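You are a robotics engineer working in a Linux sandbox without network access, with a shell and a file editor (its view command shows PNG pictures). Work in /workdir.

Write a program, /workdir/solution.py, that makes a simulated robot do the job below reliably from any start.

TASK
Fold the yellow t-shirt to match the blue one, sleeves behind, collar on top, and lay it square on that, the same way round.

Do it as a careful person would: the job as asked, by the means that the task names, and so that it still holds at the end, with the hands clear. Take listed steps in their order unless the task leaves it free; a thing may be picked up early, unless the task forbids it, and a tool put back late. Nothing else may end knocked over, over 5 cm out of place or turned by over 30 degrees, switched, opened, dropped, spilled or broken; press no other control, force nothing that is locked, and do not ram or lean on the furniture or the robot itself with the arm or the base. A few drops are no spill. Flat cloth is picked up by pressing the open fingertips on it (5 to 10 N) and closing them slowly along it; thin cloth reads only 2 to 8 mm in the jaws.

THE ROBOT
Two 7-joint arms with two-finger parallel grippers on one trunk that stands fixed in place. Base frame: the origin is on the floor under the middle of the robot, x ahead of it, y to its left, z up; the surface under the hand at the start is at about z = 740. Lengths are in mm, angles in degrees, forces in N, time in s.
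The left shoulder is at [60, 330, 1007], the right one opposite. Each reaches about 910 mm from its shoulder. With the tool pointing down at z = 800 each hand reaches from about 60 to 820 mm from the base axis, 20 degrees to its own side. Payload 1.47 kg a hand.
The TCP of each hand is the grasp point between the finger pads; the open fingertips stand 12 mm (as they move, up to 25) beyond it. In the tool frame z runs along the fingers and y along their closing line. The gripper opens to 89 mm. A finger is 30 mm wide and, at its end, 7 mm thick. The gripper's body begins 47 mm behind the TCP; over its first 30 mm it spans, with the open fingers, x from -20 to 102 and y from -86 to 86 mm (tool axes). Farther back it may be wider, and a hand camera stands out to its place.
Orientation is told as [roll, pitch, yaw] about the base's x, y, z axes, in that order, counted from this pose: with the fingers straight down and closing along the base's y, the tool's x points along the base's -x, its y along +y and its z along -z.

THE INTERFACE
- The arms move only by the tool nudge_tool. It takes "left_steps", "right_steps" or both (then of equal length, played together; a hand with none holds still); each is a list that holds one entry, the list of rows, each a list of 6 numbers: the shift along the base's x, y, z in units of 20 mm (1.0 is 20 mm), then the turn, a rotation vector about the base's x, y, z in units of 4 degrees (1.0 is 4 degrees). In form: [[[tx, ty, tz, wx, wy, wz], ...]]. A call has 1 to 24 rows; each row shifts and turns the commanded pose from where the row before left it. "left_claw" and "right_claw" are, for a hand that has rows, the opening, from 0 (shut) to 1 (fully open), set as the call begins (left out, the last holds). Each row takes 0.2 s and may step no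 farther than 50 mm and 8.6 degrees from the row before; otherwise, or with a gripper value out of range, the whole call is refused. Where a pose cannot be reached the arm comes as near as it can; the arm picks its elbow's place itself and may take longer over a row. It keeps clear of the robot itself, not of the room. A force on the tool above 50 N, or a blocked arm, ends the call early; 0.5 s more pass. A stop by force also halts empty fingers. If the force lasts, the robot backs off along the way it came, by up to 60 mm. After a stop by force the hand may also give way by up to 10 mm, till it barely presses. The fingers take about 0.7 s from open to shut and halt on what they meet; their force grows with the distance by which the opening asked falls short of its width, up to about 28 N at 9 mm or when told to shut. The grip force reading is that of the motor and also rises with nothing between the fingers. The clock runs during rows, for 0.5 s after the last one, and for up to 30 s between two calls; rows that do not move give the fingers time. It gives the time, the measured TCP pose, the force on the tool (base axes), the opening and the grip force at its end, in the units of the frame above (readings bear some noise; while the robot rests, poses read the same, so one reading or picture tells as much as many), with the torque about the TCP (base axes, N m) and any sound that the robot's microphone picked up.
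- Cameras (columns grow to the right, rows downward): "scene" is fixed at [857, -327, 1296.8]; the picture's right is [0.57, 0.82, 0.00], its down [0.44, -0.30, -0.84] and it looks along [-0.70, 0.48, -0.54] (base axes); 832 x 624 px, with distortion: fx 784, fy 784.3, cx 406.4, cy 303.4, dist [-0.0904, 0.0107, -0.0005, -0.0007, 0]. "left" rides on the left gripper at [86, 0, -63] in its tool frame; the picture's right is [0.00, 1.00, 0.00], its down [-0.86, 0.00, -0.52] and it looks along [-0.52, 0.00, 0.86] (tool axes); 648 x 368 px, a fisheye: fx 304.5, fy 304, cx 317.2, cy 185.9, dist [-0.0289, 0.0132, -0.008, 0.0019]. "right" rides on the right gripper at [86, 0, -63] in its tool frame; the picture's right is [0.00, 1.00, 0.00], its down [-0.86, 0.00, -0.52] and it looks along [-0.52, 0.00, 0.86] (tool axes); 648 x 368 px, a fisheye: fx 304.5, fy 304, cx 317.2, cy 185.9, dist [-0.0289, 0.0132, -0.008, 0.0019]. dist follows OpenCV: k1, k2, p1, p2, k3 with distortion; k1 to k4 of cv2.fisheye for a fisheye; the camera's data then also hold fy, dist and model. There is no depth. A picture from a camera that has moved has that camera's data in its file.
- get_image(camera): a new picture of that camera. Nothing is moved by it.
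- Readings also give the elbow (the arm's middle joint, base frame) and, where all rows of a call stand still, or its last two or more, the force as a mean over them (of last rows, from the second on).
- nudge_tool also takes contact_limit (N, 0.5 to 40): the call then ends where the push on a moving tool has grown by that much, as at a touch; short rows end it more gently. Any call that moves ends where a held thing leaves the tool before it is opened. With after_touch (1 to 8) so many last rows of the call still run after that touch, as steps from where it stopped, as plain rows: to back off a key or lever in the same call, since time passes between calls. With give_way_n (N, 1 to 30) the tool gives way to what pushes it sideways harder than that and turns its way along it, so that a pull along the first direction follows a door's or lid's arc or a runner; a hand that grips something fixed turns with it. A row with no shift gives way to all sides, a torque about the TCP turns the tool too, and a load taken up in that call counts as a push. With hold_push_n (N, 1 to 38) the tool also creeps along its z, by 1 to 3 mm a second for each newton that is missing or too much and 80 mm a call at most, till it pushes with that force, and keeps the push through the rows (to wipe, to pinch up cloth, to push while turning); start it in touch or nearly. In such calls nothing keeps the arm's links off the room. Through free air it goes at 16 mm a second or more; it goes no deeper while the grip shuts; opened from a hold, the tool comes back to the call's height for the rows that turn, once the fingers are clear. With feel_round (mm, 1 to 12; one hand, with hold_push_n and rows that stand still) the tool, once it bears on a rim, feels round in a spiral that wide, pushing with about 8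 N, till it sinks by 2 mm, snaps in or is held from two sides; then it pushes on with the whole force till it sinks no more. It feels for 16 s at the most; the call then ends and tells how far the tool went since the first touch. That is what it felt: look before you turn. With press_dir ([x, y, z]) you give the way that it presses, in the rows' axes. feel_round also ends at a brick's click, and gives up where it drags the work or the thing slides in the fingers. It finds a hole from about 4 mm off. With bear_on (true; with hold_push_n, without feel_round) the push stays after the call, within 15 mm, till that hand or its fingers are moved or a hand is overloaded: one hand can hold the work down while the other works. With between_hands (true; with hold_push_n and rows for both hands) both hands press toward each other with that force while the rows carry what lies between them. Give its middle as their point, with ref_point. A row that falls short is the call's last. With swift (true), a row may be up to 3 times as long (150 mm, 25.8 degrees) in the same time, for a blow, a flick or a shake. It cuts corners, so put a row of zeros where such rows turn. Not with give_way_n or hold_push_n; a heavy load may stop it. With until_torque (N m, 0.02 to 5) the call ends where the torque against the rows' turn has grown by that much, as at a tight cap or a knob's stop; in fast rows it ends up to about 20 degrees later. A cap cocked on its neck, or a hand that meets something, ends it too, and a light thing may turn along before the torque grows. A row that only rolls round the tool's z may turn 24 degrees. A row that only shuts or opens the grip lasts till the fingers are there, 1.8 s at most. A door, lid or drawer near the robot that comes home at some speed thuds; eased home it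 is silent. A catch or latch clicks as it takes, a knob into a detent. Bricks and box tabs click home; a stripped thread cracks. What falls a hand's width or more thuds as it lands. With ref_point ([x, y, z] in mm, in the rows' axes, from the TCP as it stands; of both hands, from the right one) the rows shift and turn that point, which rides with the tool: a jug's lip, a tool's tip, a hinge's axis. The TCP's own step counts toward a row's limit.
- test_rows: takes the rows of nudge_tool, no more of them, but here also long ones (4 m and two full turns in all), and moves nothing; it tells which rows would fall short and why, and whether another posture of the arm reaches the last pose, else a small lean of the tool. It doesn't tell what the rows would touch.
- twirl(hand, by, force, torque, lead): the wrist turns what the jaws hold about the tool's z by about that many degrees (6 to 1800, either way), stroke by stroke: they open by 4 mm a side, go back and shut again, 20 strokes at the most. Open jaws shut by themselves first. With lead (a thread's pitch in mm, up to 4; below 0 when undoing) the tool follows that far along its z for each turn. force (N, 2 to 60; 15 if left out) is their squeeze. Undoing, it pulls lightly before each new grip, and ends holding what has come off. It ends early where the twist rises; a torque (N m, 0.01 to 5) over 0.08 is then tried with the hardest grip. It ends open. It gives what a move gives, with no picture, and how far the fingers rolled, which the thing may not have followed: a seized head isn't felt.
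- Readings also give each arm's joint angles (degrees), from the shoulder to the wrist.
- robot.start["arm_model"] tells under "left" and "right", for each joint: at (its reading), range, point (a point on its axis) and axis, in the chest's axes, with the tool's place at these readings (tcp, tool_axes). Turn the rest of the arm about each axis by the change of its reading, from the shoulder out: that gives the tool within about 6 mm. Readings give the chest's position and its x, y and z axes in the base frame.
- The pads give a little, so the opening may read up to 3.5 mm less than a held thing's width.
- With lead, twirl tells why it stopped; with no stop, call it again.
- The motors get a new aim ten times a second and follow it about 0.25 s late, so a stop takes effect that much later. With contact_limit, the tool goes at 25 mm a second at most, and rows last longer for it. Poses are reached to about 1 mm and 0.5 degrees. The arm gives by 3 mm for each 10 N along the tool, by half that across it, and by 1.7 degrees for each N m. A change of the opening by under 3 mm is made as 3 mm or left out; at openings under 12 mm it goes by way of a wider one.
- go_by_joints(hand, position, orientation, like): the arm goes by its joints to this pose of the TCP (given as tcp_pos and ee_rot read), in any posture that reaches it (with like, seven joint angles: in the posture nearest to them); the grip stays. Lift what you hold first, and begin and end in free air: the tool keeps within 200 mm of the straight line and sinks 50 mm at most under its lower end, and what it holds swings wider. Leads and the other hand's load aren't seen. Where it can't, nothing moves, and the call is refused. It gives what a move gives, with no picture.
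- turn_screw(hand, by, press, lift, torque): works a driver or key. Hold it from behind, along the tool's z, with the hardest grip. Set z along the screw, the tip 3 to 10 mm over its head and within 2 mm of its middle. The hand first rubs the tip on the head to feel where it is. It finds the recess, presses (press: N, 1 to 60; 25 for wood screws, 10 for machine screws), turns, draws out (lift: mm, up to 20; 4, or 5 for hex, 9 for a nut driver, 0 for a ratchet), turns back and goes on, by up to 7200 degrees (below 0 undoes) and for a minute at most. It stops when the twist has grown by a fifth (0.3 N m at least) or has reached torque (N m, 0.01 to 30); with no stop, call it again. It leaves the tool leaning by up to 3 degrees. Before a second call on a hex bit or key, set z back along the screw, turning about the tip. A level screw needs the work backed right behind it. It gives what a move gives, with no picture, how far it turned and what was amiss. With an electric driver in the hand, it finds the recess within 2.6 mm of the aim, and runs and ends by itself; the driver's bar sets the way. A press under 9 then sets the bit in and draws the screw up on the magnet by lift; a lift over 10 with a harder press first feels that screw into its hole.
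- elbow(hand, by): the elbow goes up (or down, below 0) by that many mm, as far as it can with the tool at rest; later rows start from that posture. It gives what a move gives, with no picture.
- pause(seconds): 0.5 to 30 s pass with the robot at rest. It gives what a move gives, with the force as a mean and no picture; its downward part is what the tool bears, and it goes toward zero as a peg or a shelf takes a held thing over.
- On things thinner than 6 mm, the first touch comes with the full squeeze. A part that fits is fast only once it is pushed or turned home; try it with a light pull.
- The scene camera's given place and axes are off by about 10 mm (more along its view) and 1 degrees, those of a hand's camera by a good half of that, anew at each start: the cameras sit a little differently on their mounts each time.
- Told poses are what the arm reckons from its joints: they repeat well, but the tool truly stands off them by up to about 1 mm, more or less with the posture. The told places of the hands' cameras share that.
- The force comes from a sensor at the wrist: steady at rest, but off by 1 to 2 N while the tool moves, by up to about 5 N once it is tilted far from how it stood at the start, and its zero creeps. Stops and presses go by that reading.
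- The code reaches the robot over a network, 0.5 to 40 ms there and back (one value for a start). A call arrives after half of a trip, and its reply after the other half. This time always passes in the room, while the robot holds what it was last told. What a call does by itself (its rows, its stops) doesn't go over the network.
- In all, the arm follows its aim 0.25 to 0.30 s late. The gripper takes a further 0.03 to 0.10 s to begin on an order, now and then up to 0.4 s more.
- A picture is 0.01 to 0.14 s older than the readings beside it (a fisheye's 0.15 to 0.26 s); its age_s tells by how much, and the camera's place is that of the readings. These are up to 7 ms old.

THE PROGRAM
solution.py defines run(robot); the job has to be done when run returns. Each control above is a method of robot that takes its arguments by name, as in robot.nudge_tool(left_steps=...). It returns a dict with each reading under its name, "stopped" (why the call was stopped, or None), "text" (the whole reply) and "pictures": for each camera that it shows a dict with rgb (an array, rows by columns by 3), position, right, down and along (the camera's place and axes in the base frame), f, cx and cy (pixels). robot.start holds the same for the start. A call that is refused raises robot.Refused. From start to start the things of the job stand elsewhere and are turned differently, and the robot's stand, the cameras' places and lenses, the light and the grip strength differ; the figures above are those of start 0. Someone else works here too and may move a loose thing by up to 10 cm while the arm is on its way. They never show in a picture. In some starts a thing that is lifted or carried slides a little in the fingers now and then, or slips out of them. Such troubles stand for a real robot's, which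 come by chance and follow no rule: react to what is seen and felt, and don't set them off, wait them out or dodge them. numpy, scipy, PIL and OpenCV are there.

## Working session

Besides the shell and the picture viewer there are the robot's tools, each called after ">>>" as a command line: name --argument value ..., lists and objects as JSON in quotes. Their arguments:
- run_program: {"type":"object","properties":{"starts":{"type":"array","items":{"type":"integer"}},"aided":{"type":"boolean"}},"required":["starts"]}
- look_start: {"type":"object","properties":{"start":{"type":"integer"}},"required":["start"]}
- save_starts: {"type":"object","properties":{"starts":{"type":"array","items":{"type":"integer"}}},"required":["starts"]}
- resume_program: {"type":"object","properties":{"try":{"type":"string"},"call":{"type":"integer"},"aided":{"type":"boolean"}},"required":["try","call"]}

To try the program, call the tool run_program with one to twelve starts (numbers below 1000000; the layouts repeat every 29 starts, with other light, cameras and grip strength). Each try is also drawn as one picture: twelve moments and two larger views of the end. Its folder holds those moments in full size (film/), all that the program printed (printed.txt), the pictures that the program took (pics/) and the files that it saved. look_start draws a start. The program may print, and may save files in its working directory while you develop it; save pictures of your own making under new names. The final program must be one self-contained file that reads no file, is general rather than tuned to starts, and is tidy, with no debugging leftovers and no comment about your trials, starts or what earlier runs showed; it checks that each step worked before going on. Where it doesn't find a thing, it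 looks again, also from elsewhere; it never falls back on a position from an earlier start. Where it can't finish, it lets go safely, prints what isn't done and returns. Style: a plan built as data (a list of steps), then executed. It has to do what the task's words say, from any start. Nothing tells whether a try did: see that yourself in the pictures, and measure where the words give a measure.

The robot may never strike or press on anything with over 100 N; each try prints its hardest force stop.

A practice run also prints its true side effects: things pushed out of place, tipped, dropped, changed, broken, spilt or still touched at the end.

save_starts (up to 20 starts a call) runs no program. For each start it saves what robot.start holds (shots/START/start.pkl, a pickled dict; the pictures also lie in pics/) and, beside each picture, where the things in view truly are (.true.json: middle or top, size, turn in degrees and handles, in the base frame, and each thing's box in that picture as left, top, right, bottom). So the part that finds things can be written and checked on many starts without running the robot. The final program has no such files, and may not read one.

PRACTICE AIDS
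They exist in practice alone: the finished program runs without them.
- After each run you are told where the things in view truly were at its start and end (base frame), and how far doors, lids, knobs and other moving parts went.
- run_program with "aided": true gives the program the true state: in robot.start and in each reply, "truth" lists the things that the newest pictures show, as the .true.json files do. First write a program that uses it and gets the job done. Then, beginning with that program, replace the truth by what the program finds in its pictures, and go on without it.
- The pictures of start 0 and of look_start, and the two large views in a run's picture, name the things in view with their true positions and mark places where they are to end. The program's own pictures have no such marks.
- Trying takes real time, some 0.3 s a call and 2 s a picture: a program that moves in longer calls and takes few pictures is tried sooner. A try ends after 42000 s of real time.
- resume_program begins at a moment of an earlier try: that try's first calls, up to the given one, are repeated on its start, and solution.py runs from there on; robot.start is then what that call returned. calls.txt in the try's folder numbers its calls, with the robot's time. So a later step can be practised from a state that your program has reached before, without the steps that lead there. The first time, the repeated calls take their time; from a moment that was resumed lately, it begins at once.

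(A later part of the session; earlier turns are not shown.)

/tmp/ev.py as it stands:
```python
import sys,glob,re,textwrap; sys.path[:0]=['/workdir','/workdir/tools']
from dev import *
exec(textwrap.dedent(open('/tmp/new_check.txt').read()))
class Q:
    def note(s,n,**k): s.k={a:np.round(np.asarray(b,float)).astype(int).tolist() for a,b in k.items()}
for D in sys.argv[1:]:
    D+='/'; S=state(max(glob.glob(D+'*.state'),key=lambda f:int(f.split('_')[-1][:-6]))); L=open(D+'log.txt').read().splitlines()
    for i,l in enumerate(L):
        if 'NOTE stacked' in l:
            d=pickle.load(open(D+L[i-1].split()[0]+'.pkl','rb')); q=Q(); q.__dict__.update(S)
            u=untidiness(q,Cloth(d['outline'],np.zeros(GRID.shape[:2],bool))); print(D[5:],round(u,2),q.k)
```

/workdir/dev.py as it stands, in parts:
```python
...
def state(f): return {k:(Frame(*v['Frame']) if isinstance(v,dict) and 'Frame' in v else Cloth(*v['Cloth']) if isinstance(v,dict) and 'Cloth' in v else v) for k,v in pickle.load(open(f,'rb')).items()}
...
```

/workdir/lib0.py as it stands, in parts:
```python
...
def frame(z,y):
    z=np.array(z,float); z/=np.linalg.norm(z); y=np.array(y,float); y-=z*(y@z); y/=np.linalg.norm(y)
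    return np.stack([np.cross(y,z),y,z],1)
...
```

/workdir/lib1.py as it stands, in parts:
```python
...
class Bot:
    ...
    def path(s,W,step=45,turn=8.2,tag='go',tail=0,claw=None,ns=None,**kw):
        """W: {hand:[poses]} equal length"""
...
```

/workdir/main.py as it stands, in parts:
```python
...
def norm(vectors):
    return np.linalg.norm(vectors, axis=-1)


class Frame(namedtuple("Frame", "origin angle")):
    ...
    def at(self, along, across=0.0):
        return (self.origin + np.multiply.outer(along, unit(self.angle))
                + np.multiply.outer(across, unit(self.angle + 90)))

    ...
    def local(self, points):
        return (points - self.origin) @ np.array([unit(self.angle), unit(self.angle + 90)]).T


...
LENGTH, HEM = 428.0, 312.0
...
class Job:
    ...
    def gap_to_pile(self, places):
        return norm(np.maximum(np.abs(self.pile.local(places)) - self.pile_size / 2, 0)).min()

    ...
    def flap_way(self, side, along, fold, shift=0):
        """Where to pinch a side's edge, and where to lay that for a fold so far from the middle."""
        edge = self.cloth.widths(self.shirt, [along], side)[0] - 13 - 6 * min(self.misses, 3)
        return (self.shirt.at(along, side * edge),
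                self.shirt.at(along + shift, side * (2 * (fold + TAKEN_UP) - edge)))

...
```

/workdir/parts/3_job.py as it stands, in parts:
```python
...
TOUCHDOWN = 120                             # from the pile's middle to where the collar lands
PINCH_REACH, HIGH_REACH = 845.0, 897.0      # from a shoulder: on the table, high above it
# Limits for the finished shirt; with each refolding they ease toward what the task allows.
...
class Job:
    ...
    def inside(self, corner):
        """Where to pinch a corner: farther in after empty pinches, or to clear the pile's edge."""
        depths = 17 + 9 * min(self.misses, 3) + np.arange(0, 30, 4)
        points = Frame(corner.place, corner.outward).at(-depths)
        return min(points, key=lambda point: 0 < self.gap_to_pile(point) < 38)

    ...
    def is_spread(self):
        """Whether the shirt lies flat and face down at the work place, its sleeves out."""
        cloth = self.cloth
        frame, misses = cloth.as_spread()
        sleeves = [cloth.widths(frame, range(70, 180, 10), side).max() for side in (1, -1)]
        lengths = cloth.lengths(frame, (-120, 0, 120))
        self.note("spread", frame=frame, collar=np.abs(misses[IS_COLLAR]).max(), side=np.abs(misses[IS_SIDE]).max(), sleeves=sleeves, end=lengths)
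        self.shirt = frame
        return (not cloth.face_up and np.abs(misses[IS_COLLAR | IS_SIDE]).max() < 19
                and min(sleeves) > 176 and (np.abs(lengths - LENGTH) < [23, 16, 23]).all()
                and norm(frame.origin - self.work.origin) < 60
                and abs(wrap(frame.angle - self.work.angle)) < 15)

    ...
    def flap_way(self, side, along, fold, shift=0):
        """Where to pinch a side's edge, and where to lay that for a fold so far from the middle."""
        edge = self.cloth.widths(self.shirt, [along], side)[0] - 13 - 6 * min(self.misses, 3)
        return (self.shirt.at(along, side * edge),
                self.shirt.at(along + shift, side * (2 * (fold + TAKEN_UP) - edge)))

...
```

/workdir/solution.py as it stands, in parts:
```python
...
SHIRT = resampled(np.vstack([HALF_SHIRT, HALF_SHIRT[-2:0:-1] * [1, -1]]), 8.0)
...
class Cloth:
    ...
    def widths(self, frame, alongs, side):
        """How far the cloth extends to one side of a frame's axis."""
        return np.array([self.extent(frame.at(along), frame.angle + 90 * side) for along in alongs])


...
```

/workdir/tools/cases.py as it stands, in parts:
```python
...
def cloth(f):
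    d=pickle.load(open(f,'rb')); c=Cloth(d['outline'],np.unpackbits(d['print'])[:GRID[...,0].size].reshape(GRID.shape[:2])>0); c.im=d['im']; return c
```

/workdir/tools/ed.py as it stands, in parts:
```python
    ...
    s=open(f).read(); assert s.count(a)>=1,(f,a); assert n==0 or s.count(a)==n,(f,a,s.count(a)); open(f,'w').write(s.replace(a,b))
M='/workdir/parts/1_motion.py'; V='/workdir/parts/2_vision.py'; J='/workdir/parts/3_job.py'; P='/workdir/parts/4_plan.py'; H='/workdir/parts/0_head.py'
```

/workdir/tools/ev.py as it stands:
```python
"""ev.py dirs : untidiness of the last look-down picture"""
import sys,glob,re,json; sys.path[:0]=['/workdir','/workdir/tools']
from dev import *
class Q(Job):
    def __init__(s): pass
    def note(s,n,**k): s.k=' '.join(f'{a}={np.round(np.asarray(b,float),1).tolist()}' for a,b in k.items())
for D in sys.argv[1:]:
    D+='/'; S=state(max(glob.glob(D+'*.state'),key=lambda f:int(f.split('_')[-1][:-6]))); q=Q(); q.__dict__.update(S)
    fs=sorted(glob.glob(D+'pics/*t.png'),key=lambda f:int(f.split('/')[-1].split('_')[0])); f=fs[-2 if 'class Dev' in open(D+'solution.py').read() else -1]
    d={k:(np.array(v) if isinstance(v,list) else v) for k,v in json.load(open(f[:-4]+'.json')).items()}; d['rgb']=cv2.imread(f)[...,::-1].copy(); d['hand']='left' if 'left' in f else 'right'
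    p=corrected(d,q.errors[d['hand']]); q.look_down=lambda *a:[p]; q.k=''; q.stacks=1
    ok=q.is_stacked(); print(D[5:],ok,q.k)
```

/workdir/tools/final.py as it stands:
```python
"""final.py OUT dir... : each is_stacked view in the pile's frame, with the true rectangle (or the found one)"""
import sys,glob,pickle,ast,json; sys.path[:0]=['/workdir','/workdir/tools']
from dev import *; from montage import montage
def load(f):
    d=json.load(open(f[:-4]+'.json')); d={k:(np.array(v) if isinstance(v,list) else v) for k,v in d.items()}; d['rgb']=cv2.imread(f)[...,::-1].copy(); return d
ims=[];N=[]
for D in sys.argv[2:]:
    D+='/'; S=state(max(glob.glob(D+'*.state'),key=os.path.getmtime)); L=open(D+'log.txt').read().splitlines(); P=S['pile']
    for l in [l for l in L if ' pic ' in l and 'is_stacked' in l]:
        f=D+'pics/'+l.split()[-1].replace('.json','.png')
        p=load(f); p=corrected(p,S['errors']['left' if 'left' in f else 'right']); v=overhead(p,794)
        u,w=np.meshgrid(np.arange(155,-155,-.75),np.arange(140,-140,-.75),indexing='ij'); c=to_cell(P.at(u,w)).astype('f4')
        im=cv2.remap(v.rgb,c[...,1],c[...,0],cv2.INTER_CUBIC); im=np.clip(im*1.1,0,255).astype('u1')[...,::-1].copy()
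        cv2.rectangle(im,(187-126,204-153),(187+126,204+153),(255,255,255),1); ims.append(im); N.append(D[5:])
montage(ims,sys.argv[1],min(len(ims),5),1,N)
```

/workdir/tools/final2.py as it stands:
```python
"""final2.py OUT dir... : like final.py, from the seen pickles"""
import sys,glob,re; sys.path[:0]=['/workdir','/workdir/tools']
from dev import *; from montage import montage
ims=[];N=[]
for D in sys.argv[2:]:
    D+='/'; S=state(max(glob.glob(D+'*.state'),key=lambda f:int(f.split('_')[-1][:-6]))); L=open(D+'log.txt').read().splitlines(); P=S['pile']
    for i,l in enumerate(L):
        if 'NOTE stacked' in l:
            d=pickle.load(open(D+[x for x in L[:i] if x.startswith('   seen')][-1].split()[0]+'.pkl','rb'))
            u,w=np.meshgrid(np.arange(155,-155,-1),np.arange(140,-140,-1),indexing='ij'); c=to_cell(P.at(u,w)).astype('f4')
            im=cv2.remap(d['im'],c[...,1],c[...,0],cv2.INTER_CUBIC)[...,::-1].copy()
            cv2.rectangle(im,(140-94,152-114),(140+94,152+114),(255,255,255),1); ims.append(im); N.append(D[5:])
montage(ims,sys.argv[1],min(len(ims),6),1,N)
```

View /tmp/s.png

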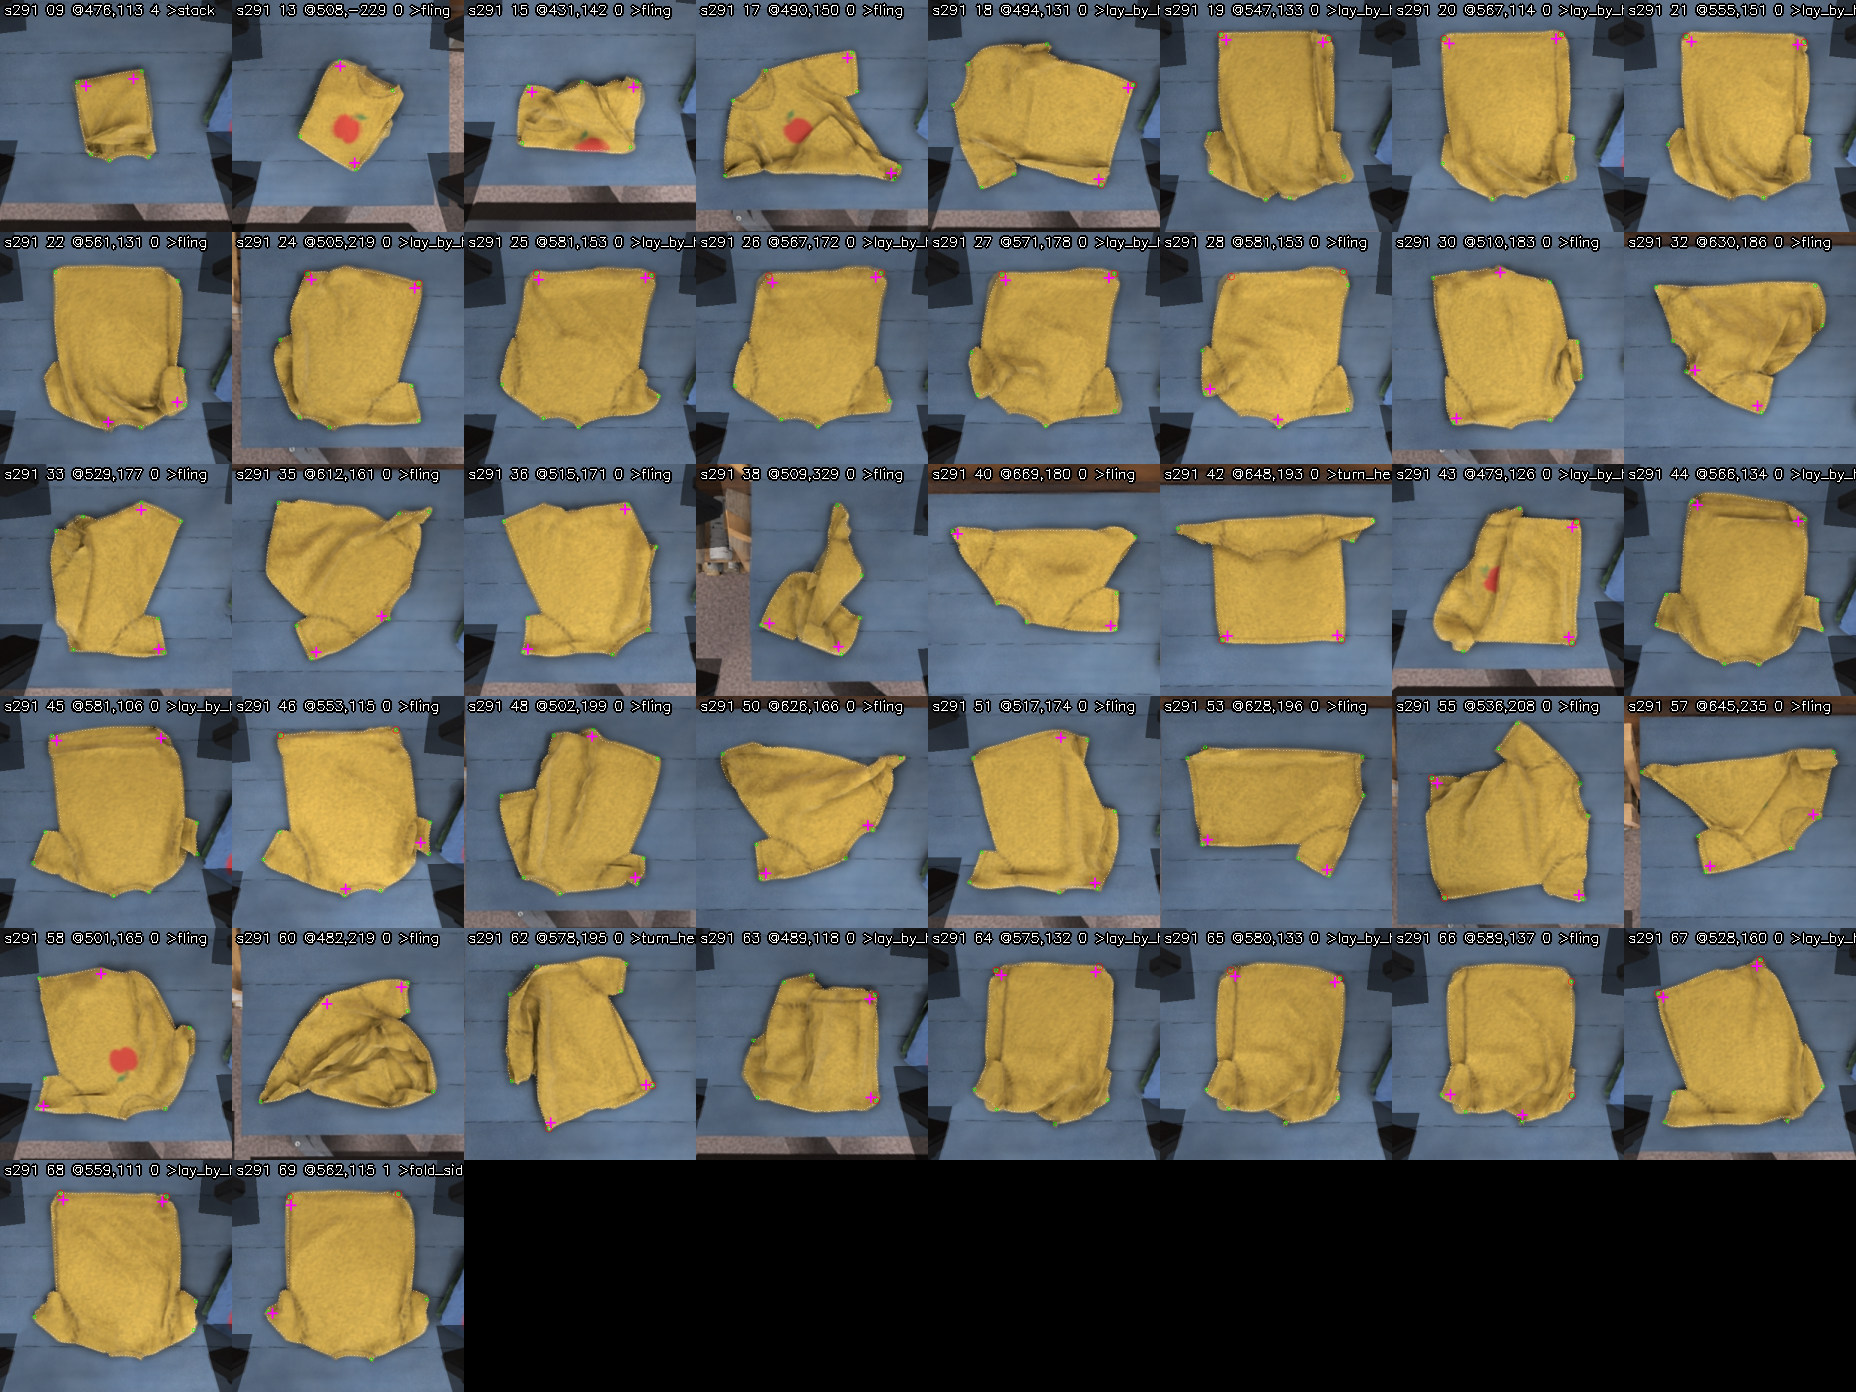

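View /tmp/s2.png

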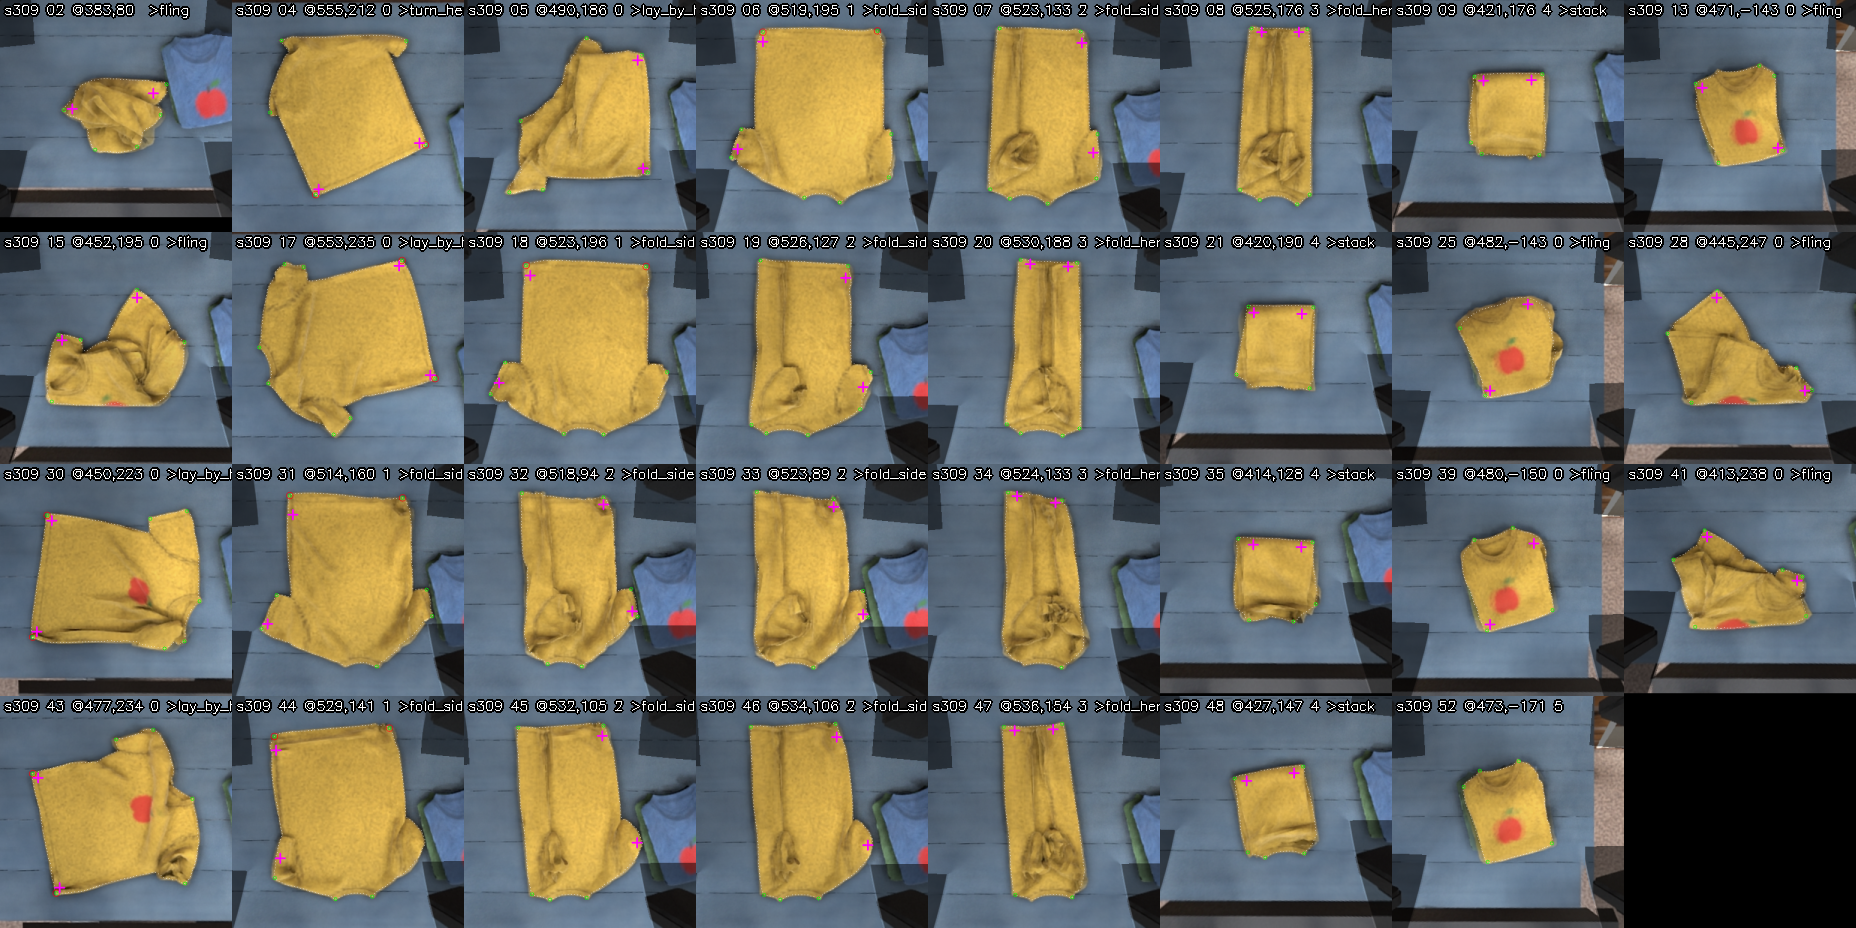

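```bash
cd /workdir && grep -n "STAGE" runs/049_start309/log.txt | sed -n 16,30p; head -5 runs/049_start309/calls.txt | cut -c1-300; cat runs/049_start309/printed.txt; ls runs/049_start309/film
```

```text
499:STAGE 0 -> 0
526:STAGE 0 -> 1
546:STAGE 1 -> 2
566:STAGE 2 -> 2
585:STAGE 2 -> 3
604:STAGE 3 -> 4
651:STAGE 4 -> 0
686:STAGE 0 -> 0
720:STAGE 0 -> 0
747:STAGE 0 -> 1
766:STAGE 1 -> 2
786:STAGE 2 -> 2
805:STAGE 2 -> 3
824:STAGE 3 -> 4
870:STAGE 4 -> 5
1 1.1 s pause
2 4.7 s go_by_joints
3 8.5 s go_by_joints
4 11.3 s nudge_tool
5 11.3 s get_image
not neat enough: taper
not neat enough: edges, size, jutting, taper, collar
fold the other side in: the right hand has no hold of the cloth
not neat enough: size
fold the other side in: the right hand has no hold of the cloth
The yellow shirt lies folded on the blue one.
00_0s.png
01_58s.png
02_95s.png
03_166s.png
04_263s.png
05_368s.png
06_572s.png
07_750s.png
08_933s.png
09_1149s.png
10_1343s.png
11_1604s.png
```

```bash
cd /workdir && cat > /tmp/gap.py <<'E'
import sys,glob; sys.path[:0]=['/workdir','/workdir/tools']
from dev import *
class Q(Job):
    def __init__(s): pass
    def note(s,*a,**k): pass
rows=[]
for D in sorted(glob.glob('runs/04[5-9]_*')):
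    fs=sorted(glob.glob(D+'/s?_*.state'),key=lambda f:int(f.split('_')[-1][:-6]))
    st=[int(f.split('/')[-1][1]) for f in fs]
    for i,f in enumerate(fs[:-1]):
        if st[i]!=2: continue
        q=Q(); q.__dict__.update(state(f))
        if not hasattr(q,'cloth'): print('no cloth',f); continue
        p=q.flap_way(-1,120,95)[0]; p2=q.flap_way(-1,LENGTH-35,85)[0]
        nxt=next((state(g)['pile'] for g,s in zip(fs[i+1:],st[i+1:]) if s in(0,5)),q.pile)
        plan=q.gap_to_pile(q.work.at(120,-180))
        rows.append((round(q.gap_to_pile(p)),round(q.gap_to_pile(p2)),round(plan),D[5:],i,'->',st[i+1],'moved',round(norm(nxt.origin-q.pile.origin)),round(nxt.angle-q.pile.angle),'off',np.round(q.work.local(q.shirt.at(120))[1]),np.round(q.shirt.local(p)[1])))
for r in sorted(rows)[:42]: print(*r)
print(len(rows))
E
python3 /tmp/gap.py
```

```text
21 158 60 049_start309 18 -> 3 moved 13 3 off -45.0 -175.0
21 160 60 049_start309 17 -> 2 moved 13 3 off -43.0 -176.0
25 64 61 047_start234 3 -> 3 moved 1 -1 off -11.0 -206.0
28 203 44 045_start154 3 -> 3 moved 0 -1 off -8.0 -191.0
30 148 54 047_start253 3 -> 3 moved 3 0 off -23.0 -184.0
30 184 47 047_start237 3 -> 3 moved 1 1 off -2.0 -197.0
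30 184 61 049_start309 25 -> 2 moved 16 -2 off -21.0 -190.0
31 201 44 047_start241 3 -> 3 moved 3 -1 off -1.0 -193.0
33 61 62 046_start176 3 -> 3 moved 1 1 off -11.0 -208.0
34 164 48 049_start295 12 -> 3 moved 0 0 off -4.0 -188.0
35 155 48 049_start295 3 -> 3 moved 2 0 off -5.0 -187.0
35 182 61 049_start309 26 -> 3 moved 16 -2 off -21.0 -185.0
37 165 64 049_start303 3 -> 3 moved 1 1 off -10.0 -190.0
40 167 61 045_start164 3 -> 3 moved 0 0 off -7.0 -192.0
40 194 53 047_start243 3 -> 3 moved 0 0 off -4.0 -190.0
41 167 55 048_start282 3 -> 3 moved 0 0 off -13.0 -184.0
41 217 46 049_start291 47 -> 3 moved 0 0 off -10.0 -178.0
43 246 47 049_start291 3 -> 3 moved 1 0 off -3.0 -201.0
44 176 57 049_start290 10 -> 0 moved 0 0 off -37.0 -159.0
48 197 57 049_start290 3 -> 3 moved 0 0 off -5.0 -181.0
51 204 51 048_start272 3 -> 3 moved 0 1 off -24.0 -161.0
52 207 44 048_start270 3 -> 3 moved 1 1 off -11.0 -162.0
53 167 67 047_start246 3 -> 3 moved 0 0 off -13.0 -182.0
55 116 48 049_start300 3 -> 3 moved 0 0 off 15.0 -193.0
55 127 66 049_start306 3 -> 3 moved 1 1 off 1.0 -192.0
55 175 49 045_start150 3 -> 3 moved 1 0 off -8.0 -167.0
56 177 66 048_start275 3 -> 3 moved 0 0 off -11.0 -180.0
57 179 48 049_start302 3 -> 3 moved 1 -1 off -1.0 -171.0
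59 225 52 045_start156 3 -> 3 moved 0 0 off -18.0 -168.0
60 159 60 049_start309 10 -> 3 moved 1 -1 off 1.0 -183.0
60 193 56 045_start145 3 -> 3 moved 1 0 off -2.0 -171.0
63 192 57 049_start290 26 -> 3 moved 0 0 off 11.0 -187.0
65 71 61 046_start176 10 -> 3 moved 1 0 off -2.0 -174.0
66 204 56 045_start146 3 -> 3 moved 1 0 off 19.0 -190.0
68 217 61 049_start310 3 -> 3 moved 0 0 off 12.0 -183.0
69 60 61 048_start263 3 -> 3 moved 0 -1 off -2.0 -169.0
69 147 95 047_start250 3 -> 3 moved 1 0 off -15.0 -183.0
69 161 60 049_start309 3 -> 3 moved 1 0 off -2.0 -169.0
71 231 66 047_start257 3 -> 3 moved 0 0 off -7.0 -168.0
73 174 66 048_start275 10 -> 3 moved 1 0 off 5.0 -178.0
76 153 85 046_start202 11 -> 3 moved 0 0 off -5.0 -205.0
77 209 58 047_start233 3 -> 3 moved 0 0 off 7.0 -166.0
83
```

```bash
cd /workdir && python3 - <<'E'
p='parts/3_job.py'
s=open(p).read()
def sub(a,b):
    global s
    assert s.count(a)==1,a
    s=s.replace(a,b)
sub("""        edge = self.cloth.widths(self.shirt, [along], side)[0] - 13 - 6 * min(self.misses, 3)
""","""        depths = 13 + 6 * min(self.misses, 3) + np.arange(0, 30, 4)
        edge = max(self.cloth.widths(self.shirt, [along], side) - depths, key=lambda across: min(
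            self.gap_to_pile(self.shirt.at(along, side * across)), FINGER_ROOM))
""")
sub("0 < self.gap_to_pile(point) < 38)","0 < self.gap_to_pile(point) < FINGER_ROOM)")
sub("""PINCH_REACH, HIGH_REACH""","""FINGER_ROOM = 40.0                          # between a pinch on the table and the pile
PINCH_REACH, HIGH_REACH""")
sub("""                and norm(frame.origin - self.work.origin) < 60
""","""                and self.gap_to_pile(frame.at(*SHIRT.T)) > 8
                and norm(frame.origin - self.work.origin) < 60
""")
open(p,'w').write(s)
E
python3 tools/mk.py final && awk 'length>100' solution.py; diff solution.py exp/solution_048.py; sed -i 's/plan=q.gap_to_pile(q.work.at(120,-180))/plan=q.gap_to_pile(q.shirt.at(*SHIRT.T))/' /tmp/gap.py; python3 /tmp/gap.py | head -24; for n in 0 4 19; do timeout 500 python3 tools/t1.py $n | tail -4; done
```

```text
666d665
< FINGER_ROOM = 40.0                          # between a pinch on the table and the pile
870c869
<         return min(points, key=lambda point: 0 < self.gap_to_pile(point) < FINGER_ROOM)
---
>         return min(points, key=lambda point: 0 < self.gap_to_pile(point) < 38)
985d983
<                 and self.gap_to_pile(frame.at(*SHIRT.T)) > 8
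1016,1018c1014
<         depths = 13 + 6 * min(self.misses, 3) + np.arange(0, 30, 4)
<         edge = max(self.cloth.widths(self.shirt, [along], side) - depths, key=lambda across: min(
<             self.gap_to_pile(self.shirt.at(along, side * across)), FINGER_ROOM))
---
>         edge = self.cloth.widths(self.shirt, [along], side)[0] - 13 - 6 * min(self.misses, 3)
41 61 23 046_start176 3 -> 3 moved 1 1 off -11.0 -192.0
41 64 24 047_start234 3 -> 3 moved 1 -1 off -11.0 -186.0
41 158 0 049_start309 18 -> 3 moved 13 3 off -45.0 -155.0
41 160 0 049_start309 17 -> 2 moved 13 3 off -43.0 -156.0
41 165 31 049_start303 3 -> 3 moved 1 1 off -10.0 -186.0
41 167 35 048_start282 3 -> 3 moved 0 0 off -13.0 -184.0
41 217 24 049_start291 47 -> 3 moved 0 0 off -10.0 -178.0
42 148 25 047_start253 3 -> 3 moved 3 0 off -23.0 -172.0
42 155 34 049_start295 3 -> 3 moved 2 0 off -5.0 -179.0
42 164 32 049_start295 12 -> 3 moved 0 0 off -4.0 -180.0
42 184 18 049_start309 25 -> 2 moved 16 -2 off -21.0 -178.0
42 184 37 047_start237 3 -> 3 moved 1 1 off -2.0 -185.0
43 182 18 049_start309 26 -> 3 moved 16 -2 off -21.0 -177.0
43 201 36 047_start241 3 -> 3 moved 3 -1 off -1.0 -181.0
43 203 30 045_start154 3 -> 3 moved 0 -1 off -8.0 -175.0
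43 246 39 049_start291 3 -> 3 moved 1 0 off -3.0 -201.0
44 167 30 045_start164 3 -> 3 moved 0 0 off -7.0 -188.0
44 176 5 049_start290 10 -> 0 moved 0 0 off -37.0 -159.0
44 194 34 047_start243 3 -> 3 moved 0 0 off -4.0 -186.0
48 197 33 049_start290 3 -> 3 moved 0 0 off -5.0 -181.0
51 204 16 048_start272 3 -> 3 moved 0 1 off -24.0 -161.0
52 207 26 048_start270 3 -> 3 moved 1 1 off -11.0 -162.0
53 167 41 047_start246 3 -> 3 moved 0 0 off -13.0 -182.0
55 116 47 049_start300 3 -> 3 moved 0 0 off 15.0 -193.0
0 table 283 pile [ 549. -239.] -26 work Frame(origin=array([338., 120.]), angle=0) 17
not neat enough: size, creases
False
36
4 table 349 pile [566.  18.] -28 work Frame(origin=array([359., 420.]), angle=-25) 16
not neat enough: size, creases
False
40
19 table 283 pile [ 473. -145.] 11 work Frame(origin=array([323., 180.]), angle=0) 18
not neat enough: size, collar, creases
False
38
```

```bash
cd /workdir && cp solution.py exp/solution_050.py; cp main.py exp/main_050.py
```

```text
(no output)
```

>>> run_program --starts '[312,313,315,316,318,319,320,321,324,328,338,340]'

```text
start 312: the program ran to its end; ended at 1172 s after 524 calls; force stops 0; side effects: none; picture: runs/050_start312/film.png
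truly, at the start (base frame, mm): yellow t-shirt middle [565.0, 8.0, 766.0], its own corners (two of the hem, then the upper outer ends) [[583.0, 2.0, 741.0], [546.0, 58.0, 741.0], [522.0, 92.0, 745.0], [635.0, -62.0, 741.0]], the middle of its top edge [559.0, 122.0, 741.0], 24% lying open; folded blue t-shirt middle [495.0, -266.0, 771.0], turned -88.0 degrees; folded green t-shirt middle [505.0, -261.0, 750.0], turned -91.0 degrees
truly, at the end (base frame, mm): yellow t-shirt middle [481.0, -265.0, 795.0], its own corners (two of the hem, then the upper outer ends) [[560.0, -198.0, 788.0], [571.0, -320.0, 791.0], [520.0, -299.0, 796.0], [539.0, -252.0, 788.0]], the middle of its top edge [589.0, -264.0, 787.0], 28% lying open; folded blue t-shirt middle [496.0, -266.0, 771.0], turned -89.0 degrees; folded green t-shirt middle [505.0, -261.0, 750.0], turned -91.0 degrees
not neat enough: size, jutting, taper, collar, creases
not neat enough: jutting, collar
The yellow shirt lies folded on the blue one.

start 313: the program ran to its end; ended at 777 s after 347 calls; force stops 0; side effects: none; picture: runs/050_start313/film.png
truly, at the start (base frame, mm): yellow t-shirt middle [502.0, 35.0, 766.0], its own corners (two of the hem, then the upper outer ends) [[517.0, 22.0, 741.0], [505.0, 88.0, 741.0], [496.0, 129.0, 745.0], [539.0, -57.0, 741.0]], the middle of its top edge [542.0, 143.0, 741.0], 24% lying open; folded blue t-shirt middle [421.0, -223.0, 771.0], turned -84.0 degrees; folded green t-shirt middle [433.0, -215.0, 750.0], turned -87.0 degrees
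truly, at the end (base frame, mm): yellow t-shirt middle [410.0, -223.0, 796.0], its own corners (two of the hem, then the upper outer ends) [[478.0, -172.0, 797.0], [490.0, -280.0, 785.0], [438.0, -261.0, 790.0], [439.0, -209.0, 791.0]], the middle of its top edge [529.0, -218.0, 783.0], 29% lying open; folded blue t-shirt middle [421.0, -223.0, 771.0], turned -83.0 degrees; folded green t-shirt middle [433.0, -214.0, 750.0], turned -86.0 degrees
not neat enough: jutting, taper
The yellow shirt lies folded on the blue one.

start 315: the program ran to its end; ended at 418 s after 186 calls; force stops 0; side effects: none; picture: runs/050_start315/film.png
truly, at the start (base frame, mm): yellow t-shirt middle [558.0, 128.0, 766.0], its own corners (two of the hem, then the upper outer ends) [[575.0, 120.0, 741.0], [548.0, 181.0, 741.0], [530.0, 219.0, 745.0], [616.0, 48.0, 741.0]], the middle of its top edge [570.0, 243.0, 741.0], 24% lying open; folded blue t-shirt middle [450.0, -257.0, 771.0], turned -88.0 degrees; folded green t-shirt middle [461.0, -252.0, 750.0], turned -90.0 degrees
truly, at the end (base frame, mm): yellow t-shirt middle [443.0, -253.0, 797.0], its own corners (two of the hem, then the upper outer ends) [[511.0, -191.0, 785.0], [516.0, -299.0, 786.0], [486.0, -298.0, 801.0], [452.0, -222.0, 799.0]], the middle of its top edge [563.0, -249.0, 783.0], 28% lying open; folded blue t-shirt middle [450.0, -257.0, 771.0], turned -88.0 degrees; folded green t-shirt middle [461.0, -252.0, 750.0], turned -90.0 degrees
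The yellow shirt lies folded on the blue one.

start 316: the program ran to its end; ended at 781 s after 350 calls; force stops 0; side effects: none; picture: runs/050_start316/film.png
truly, at the start (base frame, mm): yellow t-shirt middle [526.0, -4.0, 766.0], its own corners (two of the hem, then the upper outer ends) [[544.0, -6.0, 741.0], [498.0, 42.0, 741.0], [469.0, 72.0, 745.0], [607.0, -60.0, 741.0]], the middle of its top edge [499.0, 108.0, 741.0], 24% lying open; folded blue t-shirt middle [539.0, -267.0, 771.0], turned -100.0 degrees; folded green t-shirt middle [549.0, -269.0, 750.0], turned -103.0 degrees
truly, at the end (base frame, mm): yellow t-shirt middle [515.0, -254.0, 796.0], its own corners (two of the hem, then the upper outer ends) [[594.0, -216.0, 783.0], [571.0, -326.0, 789.0], [539.0, -308.0, 802.0], [574.0, -279.0, 797.0]], the middle of its top edge [638.0, -285.0, 783.0], 30% lying open; folded blue t-shirt middle [539.0, -267.0, 771.0], turned -100.0 degrees; folded green t-shirt middle [549.0, -269.0, 750.0], turned -103.0 degrees
not neat enough: jutting, creases
The yellow shirt lies folded on the blue one.

start 318: the program ran to its end; ended at 413 s after 185 calls; force stops 0; side effects: none; picture: runs/050_start318/film.png
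truly, at the start (base frame, mm): yellow t-shirt middle [406.0, 37.0, 766.0], its own corners (two of the hem, then the upper outer ends) [[421.0, 25.0, 741.0], [406.0, 90.0, 741.0], [395.0, 131.0, 745.0], [448.0, -53.0, 741.0]], the middle of its top edge [439.0, 147.0, 741.0], 24% lying open; folded blue t-shirt middle [528.0, -285.0, 771.0], turned -122.0 degrees; folded green t-shirt middle [536.0, -283.0, 750.0], turned -124.0 degrees
truly, at the end (base frame, mm): yellow t-shirt middle [513.0, -277.0, 796.0], its own corners (two of the hem, then the upper outer ends) [[604.0, -276.0, 786.0], [534.0, -370.0, 792.0], [563.0, -290.0, 790.0], [536.0, -333.0, 806.0]], the middle of its top edge [610.0, -343.0, 783.0], 30% lying open; folded blue t-shirt middle [528.0, -285.0, 771.0], turned -122.0 degrees; folded green t-shirt middle [536.0, -283.0, 750.0], turned -124.0 degrees
The yellow shirt lies folded on the blue one.

start 319: the program ran to its end; ended at 392 s after 180 calls; force stops 0; side effects: none; picture: runs/050_start319/film.png
truly, at the start (base frame, mm): yellow t-shirt middle [525.0, 89.0, 766.0], its own corners (two of the hem, then the upper outer ends) [[541.0, 79.0, 741.0], [518.0, 142.0, 741.0], [503.0, 181.0, 745.0], [577.0, 5.0, 741.0]], the middle of its top edge [545.0, 202.0, 741.0], 24% lying open; folded blue t-shirt middle [552.0, -238.0, 771.0], turned -116.0 degrees; folded green t-shirt middle [561.0, -234.0, 750.0], turned -119.0 degrees
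truly, at the end (base frame, mm): yellow t-shirt middle [536.0, -226.0, 796.0], its own corners (two of the hem, then the upper outer ends) [[628.0, -228.0, 786.0], [580.0, -304.0, 786.0], [541.0, -277.0, 797.0], [589.0, -217.0, 791.0]], the middle of its top edge [643.0, -279.0, 783.0], 28% lying open; folded blue t-shirt middle [552.0, -238.0, 771.0], turned -116.0 degrees; folded green t-shirt middle [561.0, -234.0, 750.0], turned -119.0 degrees
The yellow shirt lies folded on the blue one.

start 320: the program ran to its end; ended at 403 s after 186 calls; force stops 0; side effects: none; picture: runs/050_start320/film.png
truly, at the start (base frame, mm): yellow t-shirt middle [490.0, 69.0, 766.0], its own corners (two of the hem, then the upper outer ends) [[509.0, 69.0, 741.0], [456.0, 110.0, 741.0], [422.0, 135.0, 745.0], [579.0, 26.0, 741.0]], the middle of its top edge [446.0, 175.0, 741.0], 24% lying open; folded blue t-shirt middle [507.0, -228.0, 771.0], turned -117.0 degrees; folded green t-shirt middle [516.0, -224.0, 750.0], turned -120.0 degrees
truly, at the end (base frame, mm): yellow t-shirt middle [490.0, -213.0, 797.0], its own corners (two of the hem, then the upper outer ends) [[593.0, -185.0, 786.0], [520.0, -283.0, 801.0], [505.0, -262.0, 801.0], [538.0, -216.0, 790.0]], the middle of its top edge [593.0, -279.0, 784.0], 28% lying open; folded blue t-shirt middle [507.0, -228.0, 771.0], turned -117.0 degrees; folded green t-shirt middle [516.0, -224.0, 750.0], turned -120.0 degrees
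The yellow shirt lies folded on the blue one.

start 321: the program ran to its end; ended at 447 s after 203 calls; force stops 0; side effects: none; picture: runs/050_start321/film.png
truly, at the start (base frame, mm): yellow t-shirt middle [601.0, 139.0, 766.0], its own corners (two of the hem, then the upper outer ends) [[617.0, 128.0, 741.0], [598.0, 192.0, 741.0], [585.0, 232.0, 745.0], [647.0, 52.0, 741.0]], the middle of its top edge [629.0, 250.0, 741.0], 24% lying open; folded blue t-shirt middle [584.0, -102.0, 771.0], turned -90.0 degrees; folded green t-shirt middle [594.0, -100.0, 750.0], turned -93.0 degrees
truly, at the end (base frame, mm): yellow t-shirt middle [574.0, -99.0, 797.0], its own corners (two of the hem, then the upper outer ends) [[651.0, -64.0, 788.0], [644.0, -164.0, 789.0], [637.0, -113.0, 786.0], [603.0, -79.0, 798.0]], the middle of its top edge [699.0, -85.0, 783.0], 30% lying open
The yellow shirt lies folded on the blue one.

start 324: the program ran to its end; ended at 3276 s after 1480 calls; force stops 0; side effects: none; picture: runs/050_start324/film.png
truly, at the start (base frame, mm): yellow t-shirt middle [474.0, 136.0, 766.0], its own corners (two of the hem, then the upper outer ends) [[493.0, 132.0, 741.0], [451.0, 184.0, 741.0], [425.0, 217.0, 745.0], [550.0, 72.0, 741.0]], the middle of its top edge [458.0, 250.0, 741.0], 24% lying open; folded blue t-shirt middle [463.0, -223.0, 771.0], turned -98.0 degrees; folded green t-shirt middle [473.0, -227.0, 750.0], turned -101.0 degrees
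truly, at the end (base frame, mm): yellow t-shirt middle [452.0, -226.0, 799.0], its own corners (two of the hem, then the upper outer ends) [[494.0, -191.0, 789.0], [505.0, -306.0, 786.0], [493.0, -234.0, 782.0], [522.0, -190.0, 801.0]], the middle of its top edge [575.0, -249.0, 783.0], 29% lying open; folded blue t-shirt middle [463.0, -223.0, 771.0], turned -98.0 degrees; folded green t-shirt middle [473.0, -227.0, 750.0], turned -101.0 degrees
fold the hem up: the right hand has no hold of the cloth
not neat enough: taper
not neat enough: jutting
spread the shirt face down: the left hand has no hold of the cloth
spread the shirt face down: the right hand has no hold of the cloth
spread the shirt face down: the right hand has no hold of the cloth
spread the shirt face down: the right hand has no hold of the cloth
spread the shirt face down: the right hand has no hold of the cloth
The yellow shirt lies folded on the blue one.

start 328: the program ran to its end; ended at 411 s after 188 calls; force stops 0; side effects: none; picture: runs/050_start328/film.png
truly, at the start (base frame, mm): yellow t-shirt middle [498.0, 78.0, 766.0], its own corners (two of the hem, then the upper outer ends) [[517.0, 75.0, 741.0], [472.0, 124.0, 741.0], [443.0, 155.0, 745.0], [578.0, 20.0, 741.0]], the middle of its top edge [474.0, 190.0, 741.0], 24% lying open; folded blue t-shirt middle [464.0, -253.0, 771.0], turned -98.0 degrees; folded green t-shirt middle [474.0, -257.0, 750.0], turned -100.0 degrees
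truly, at the end (base frame, mm): yellow t-shirt middle [450.0, -257.0, 796.0], its own corners (two of the hem, then the upper outer ends) [[523.0, -227.0, 788.0], [514.0, -309.0, 791.0], [500.0, -309.0, 796.0], [491.0, -232.0, 800.0]], the middle of its top edge [566.0, -277.0, 784.0], 28% lying open; folded blue t-shirt middle [464.0, -253.0, 771.0], turned -98.0 degrees; folded green t-shirt middle [474.0, -257.0, 750.0], turned -100.0 degrees
The yellow shirt lies folded on the blue one.

start 338: the program ran to its end; ended at 435 s after 201 calls; force stops 0; side effects: none; picture: runs/050_start338/film.png
truly, at the start (base frame, mm): yellow t-shirt middle [397.0, 72.0, 766.0], its own corners (two of the hem, then the upper outer ends) [[413.0, 60.0, 741.0], [396.0, 125.0, 741.0], [385.0, 166.0, 745.0], [441.0, -17.0, 741.0]], the middle of its top edge [429.0, 182.0, 741.0], 24% lying open; folded blue t-shirt middle [476.0, -143.0, 771.0], turned -79.0 degrees; folded green t-shirt middle [486.0, -131.0, 750.0], turned -81.0 degrees
truly, at the end (base frame, mm): yellow t-shirt middle [463.0, -154.0, 796.0], its own corners (two of the hem, then the upper outer ends) [[527.0, -89.0, 788.0], [536.0, -154.0, 789.0], [542.0, -154.0, 795.0], [497.0, -161.0, 794.0]], the middle of its top edge [576.0, -137.0, 783.0], 29% lying open
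The yellow shirt lies folded on the blue one.

start 340: the program ran to its end; ended at 418 s after 184 calls; force stops 0; side effects: none; picture: runs/050_start340/film.png
truly, at the start (base frame, mm): yellow t-shirt middle [507.0, 126.0, 766.0], its own corners (two of the hem, then the upper outer ends) [[524.0, 118.0, 741.0], [494.0, 178.0, 741.0], [475.0, 215.0, 745.0], [568.0, 48.0, 741.0]], the middle of its top edge [514.0, 240.0, 741.0], 24% lying open; folded blue t-shirt middle [488.0, -272.0, 771.0], turned -96.0 degrees; folded green t-shirt middle [498.0, -276.0, 750.0], turned -99.0 degrees
truly, at the end (base frame, mm): yellow t-shirt middle [469.0, -271.0, 797.0], its own corners (two of the hem, then the upper outer ends) [[556.0, -248.0, 785.0], [532.0, -316.0, 790.0], [519.0, -285.0, 785.0], [507.0, -254.0, 797.0]], the middle of its top edge [586.0, -289.0, 783.0], 29% lying open; folded blue t-shirt middle [488.0, -272.0, 771.0], turned -96.0 degrees; folded green t-shirt middle [498.0, -276.0, 750.0], turned -99.0 degrees
The yellow shirt lies folded on the blue one.
```

```bash
cd /workdir; cmp solution.py exp/solution_050.py && cmp main.py exp/main_050.py && echo same; ls runs | tail -13; ls runs/050_start312 | head -20; pgrep -af replay.py
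```

```text
same
049_start310
050_start312
050_start313
050_start315
050_start316
050_start318
050_start319
050_start320
050_start321
050_start324
050_start328
050_start338
050_start340
calls.txt
film
film.png
pics
printed.txt
solution.py
```

```bash
cd /workdir && ls -d runs/050_* | OMP_NUM_THREADS=1 xargs -P2 -n1 python3 tools/replay.py 2>&1 | tail -40;  python3 tools/final2.py /tmp/f.png runs/050_* ; python3 tools/ev.py runs/050_*; for d in runs/050_*; do echo $d $(grep "NOTE edges" $d/log.txt | tail -1); done
```

```text
not neat enough: jutting, taper
runs/050_start313 00123400012345
not neat enough: size, jutting, taper, collar, creases
not neat enough: jutting, collar
runs/050_start312 001234000123400012345
runs/050_start315 0012345
runs/050_start318 0012345
not neat enough: jutting, creases
runs/050_start316 00123400012345
runs/050_start319 0012345
runs/050_start320 0012345
runs/050_start321 0012345
runs/050_start328 0012345
runs/050_start338 0012345
runs/050_start340 0012345
not neat enough: taper
not neat enough: jutting
runs/050_start324 001233400012340000000000000000000000000000000000000012345
050_start312/ True edges=12.3 size=10.9 jutting=1.8 taper=20.0 slant=1.1 collar=4.0 creases=5.6 bare blue=0.0
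050_start313/ True edges=5.3 size=4.7 jutting=6.9 taper=24.0 slant=0.6 collar=6.0 creases=4.8 bare blue=0.0
050_start315/ True edges=5.4 size=9.3 jutting=5.3 taper=15.0 slant=0.4 collar=0.0 creases=5.1 bare blue=0.0
050_start316/ True edges=11.3 size=3.2 jutting=5.7 taper=18.0 slant=0.0 collar=16.0 creases=7.0 bare blue=0.0
050_start318/ True edges=5.5 size=5.0 jutting=5.1 taper=17.0 slant=1.7 collar=4.0 creases=5.0 bare blue=0.0
050_start319/ True edges=7.1 size=13.8 jutting=4.2 taper=20.0 slant=0.7 collar=2.0 creases=5.3 bare blue=0.0
050_start320/ True edges=7.9 size=15.1 jutting=6.7 taper=21.0 slant=2.7 collar=14.0 creases=5.5 bare blue=0.0
050_start321/ True edges=8.1 size=6.8 jutting=7.6 taper=16.0 slant=2.5 collar=12.0 creases=6.0 bare blue=0.0
050_start324/ True edges=9.0 size=4.4 jutting=9.6 taper=18.0 slant=1.2 collar=2.0 creases=5.1 bare blue=0.0
050_start328/ True edges=8.0 size=15.8 jutting=2.5 taper=23.0 slant=2.8 collar=0.0 creases=4.9 bare blue=0.0
050_start338/ True edges=14.5 size=8.8 jutting=3.4 taper=20.0 slant=0.9 collar=4.0 creases=4.7 bare blue=0.0
050_start340/ True edges=7.7 size=8.9 jutting=4.9 taper=15.0 slant=0.3 collar=0.0 creases=5.1 bare blue=0.0
runs/050_start312 NOTE edges edges=[[-12, 4], [1, 1]] size=[-11, 5] median=-8
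runs/050_start313 NOTE edges edges=[[-1, 5], [-1, -1]] size=[-3, 5] median=-3
runs/050_start315 NOTE edges edges=[[1, 1], [-4, -5]] size=[-4, -4] median=-9
runs/050_start316 NOTE edges edges=[[-7, 11], [10, -8]] size=[3, 3] median=-3
runs/050_start318 NOTE edges edges=[[-5, 2], [2, 3]] size=[-3, 5] median=-3
runs/050_start319 NOTE edges edges=[[-7, 4], [7, -6]] size=[0, -2] median=-14
runs/050_start320 NOTE edges edges=[[-8, 1], [3, -4]] size=[-5, -3] median=-15
runs/050_start321 NOTE edges edges=[[5, 8], [-3, -5]] size=[3, 3] median=-7
runs/050_start324 NOTE edges edges=[[4, -5], [-6, 9]] size=[-2, 4] median=-4
runs/050_start328 NOTE edges edges=[[-4, -8], [4, 5]] size=[0, -3] median=-16
runs/050_start338 NOTE edges edges=[[-6, -6], [-1, 15]] size=[-7, 9] median=-4
runs/050_start340 NOTE edges edges=[[-8, -1], [5, 0]] size=[-3, -1] median=-9
```

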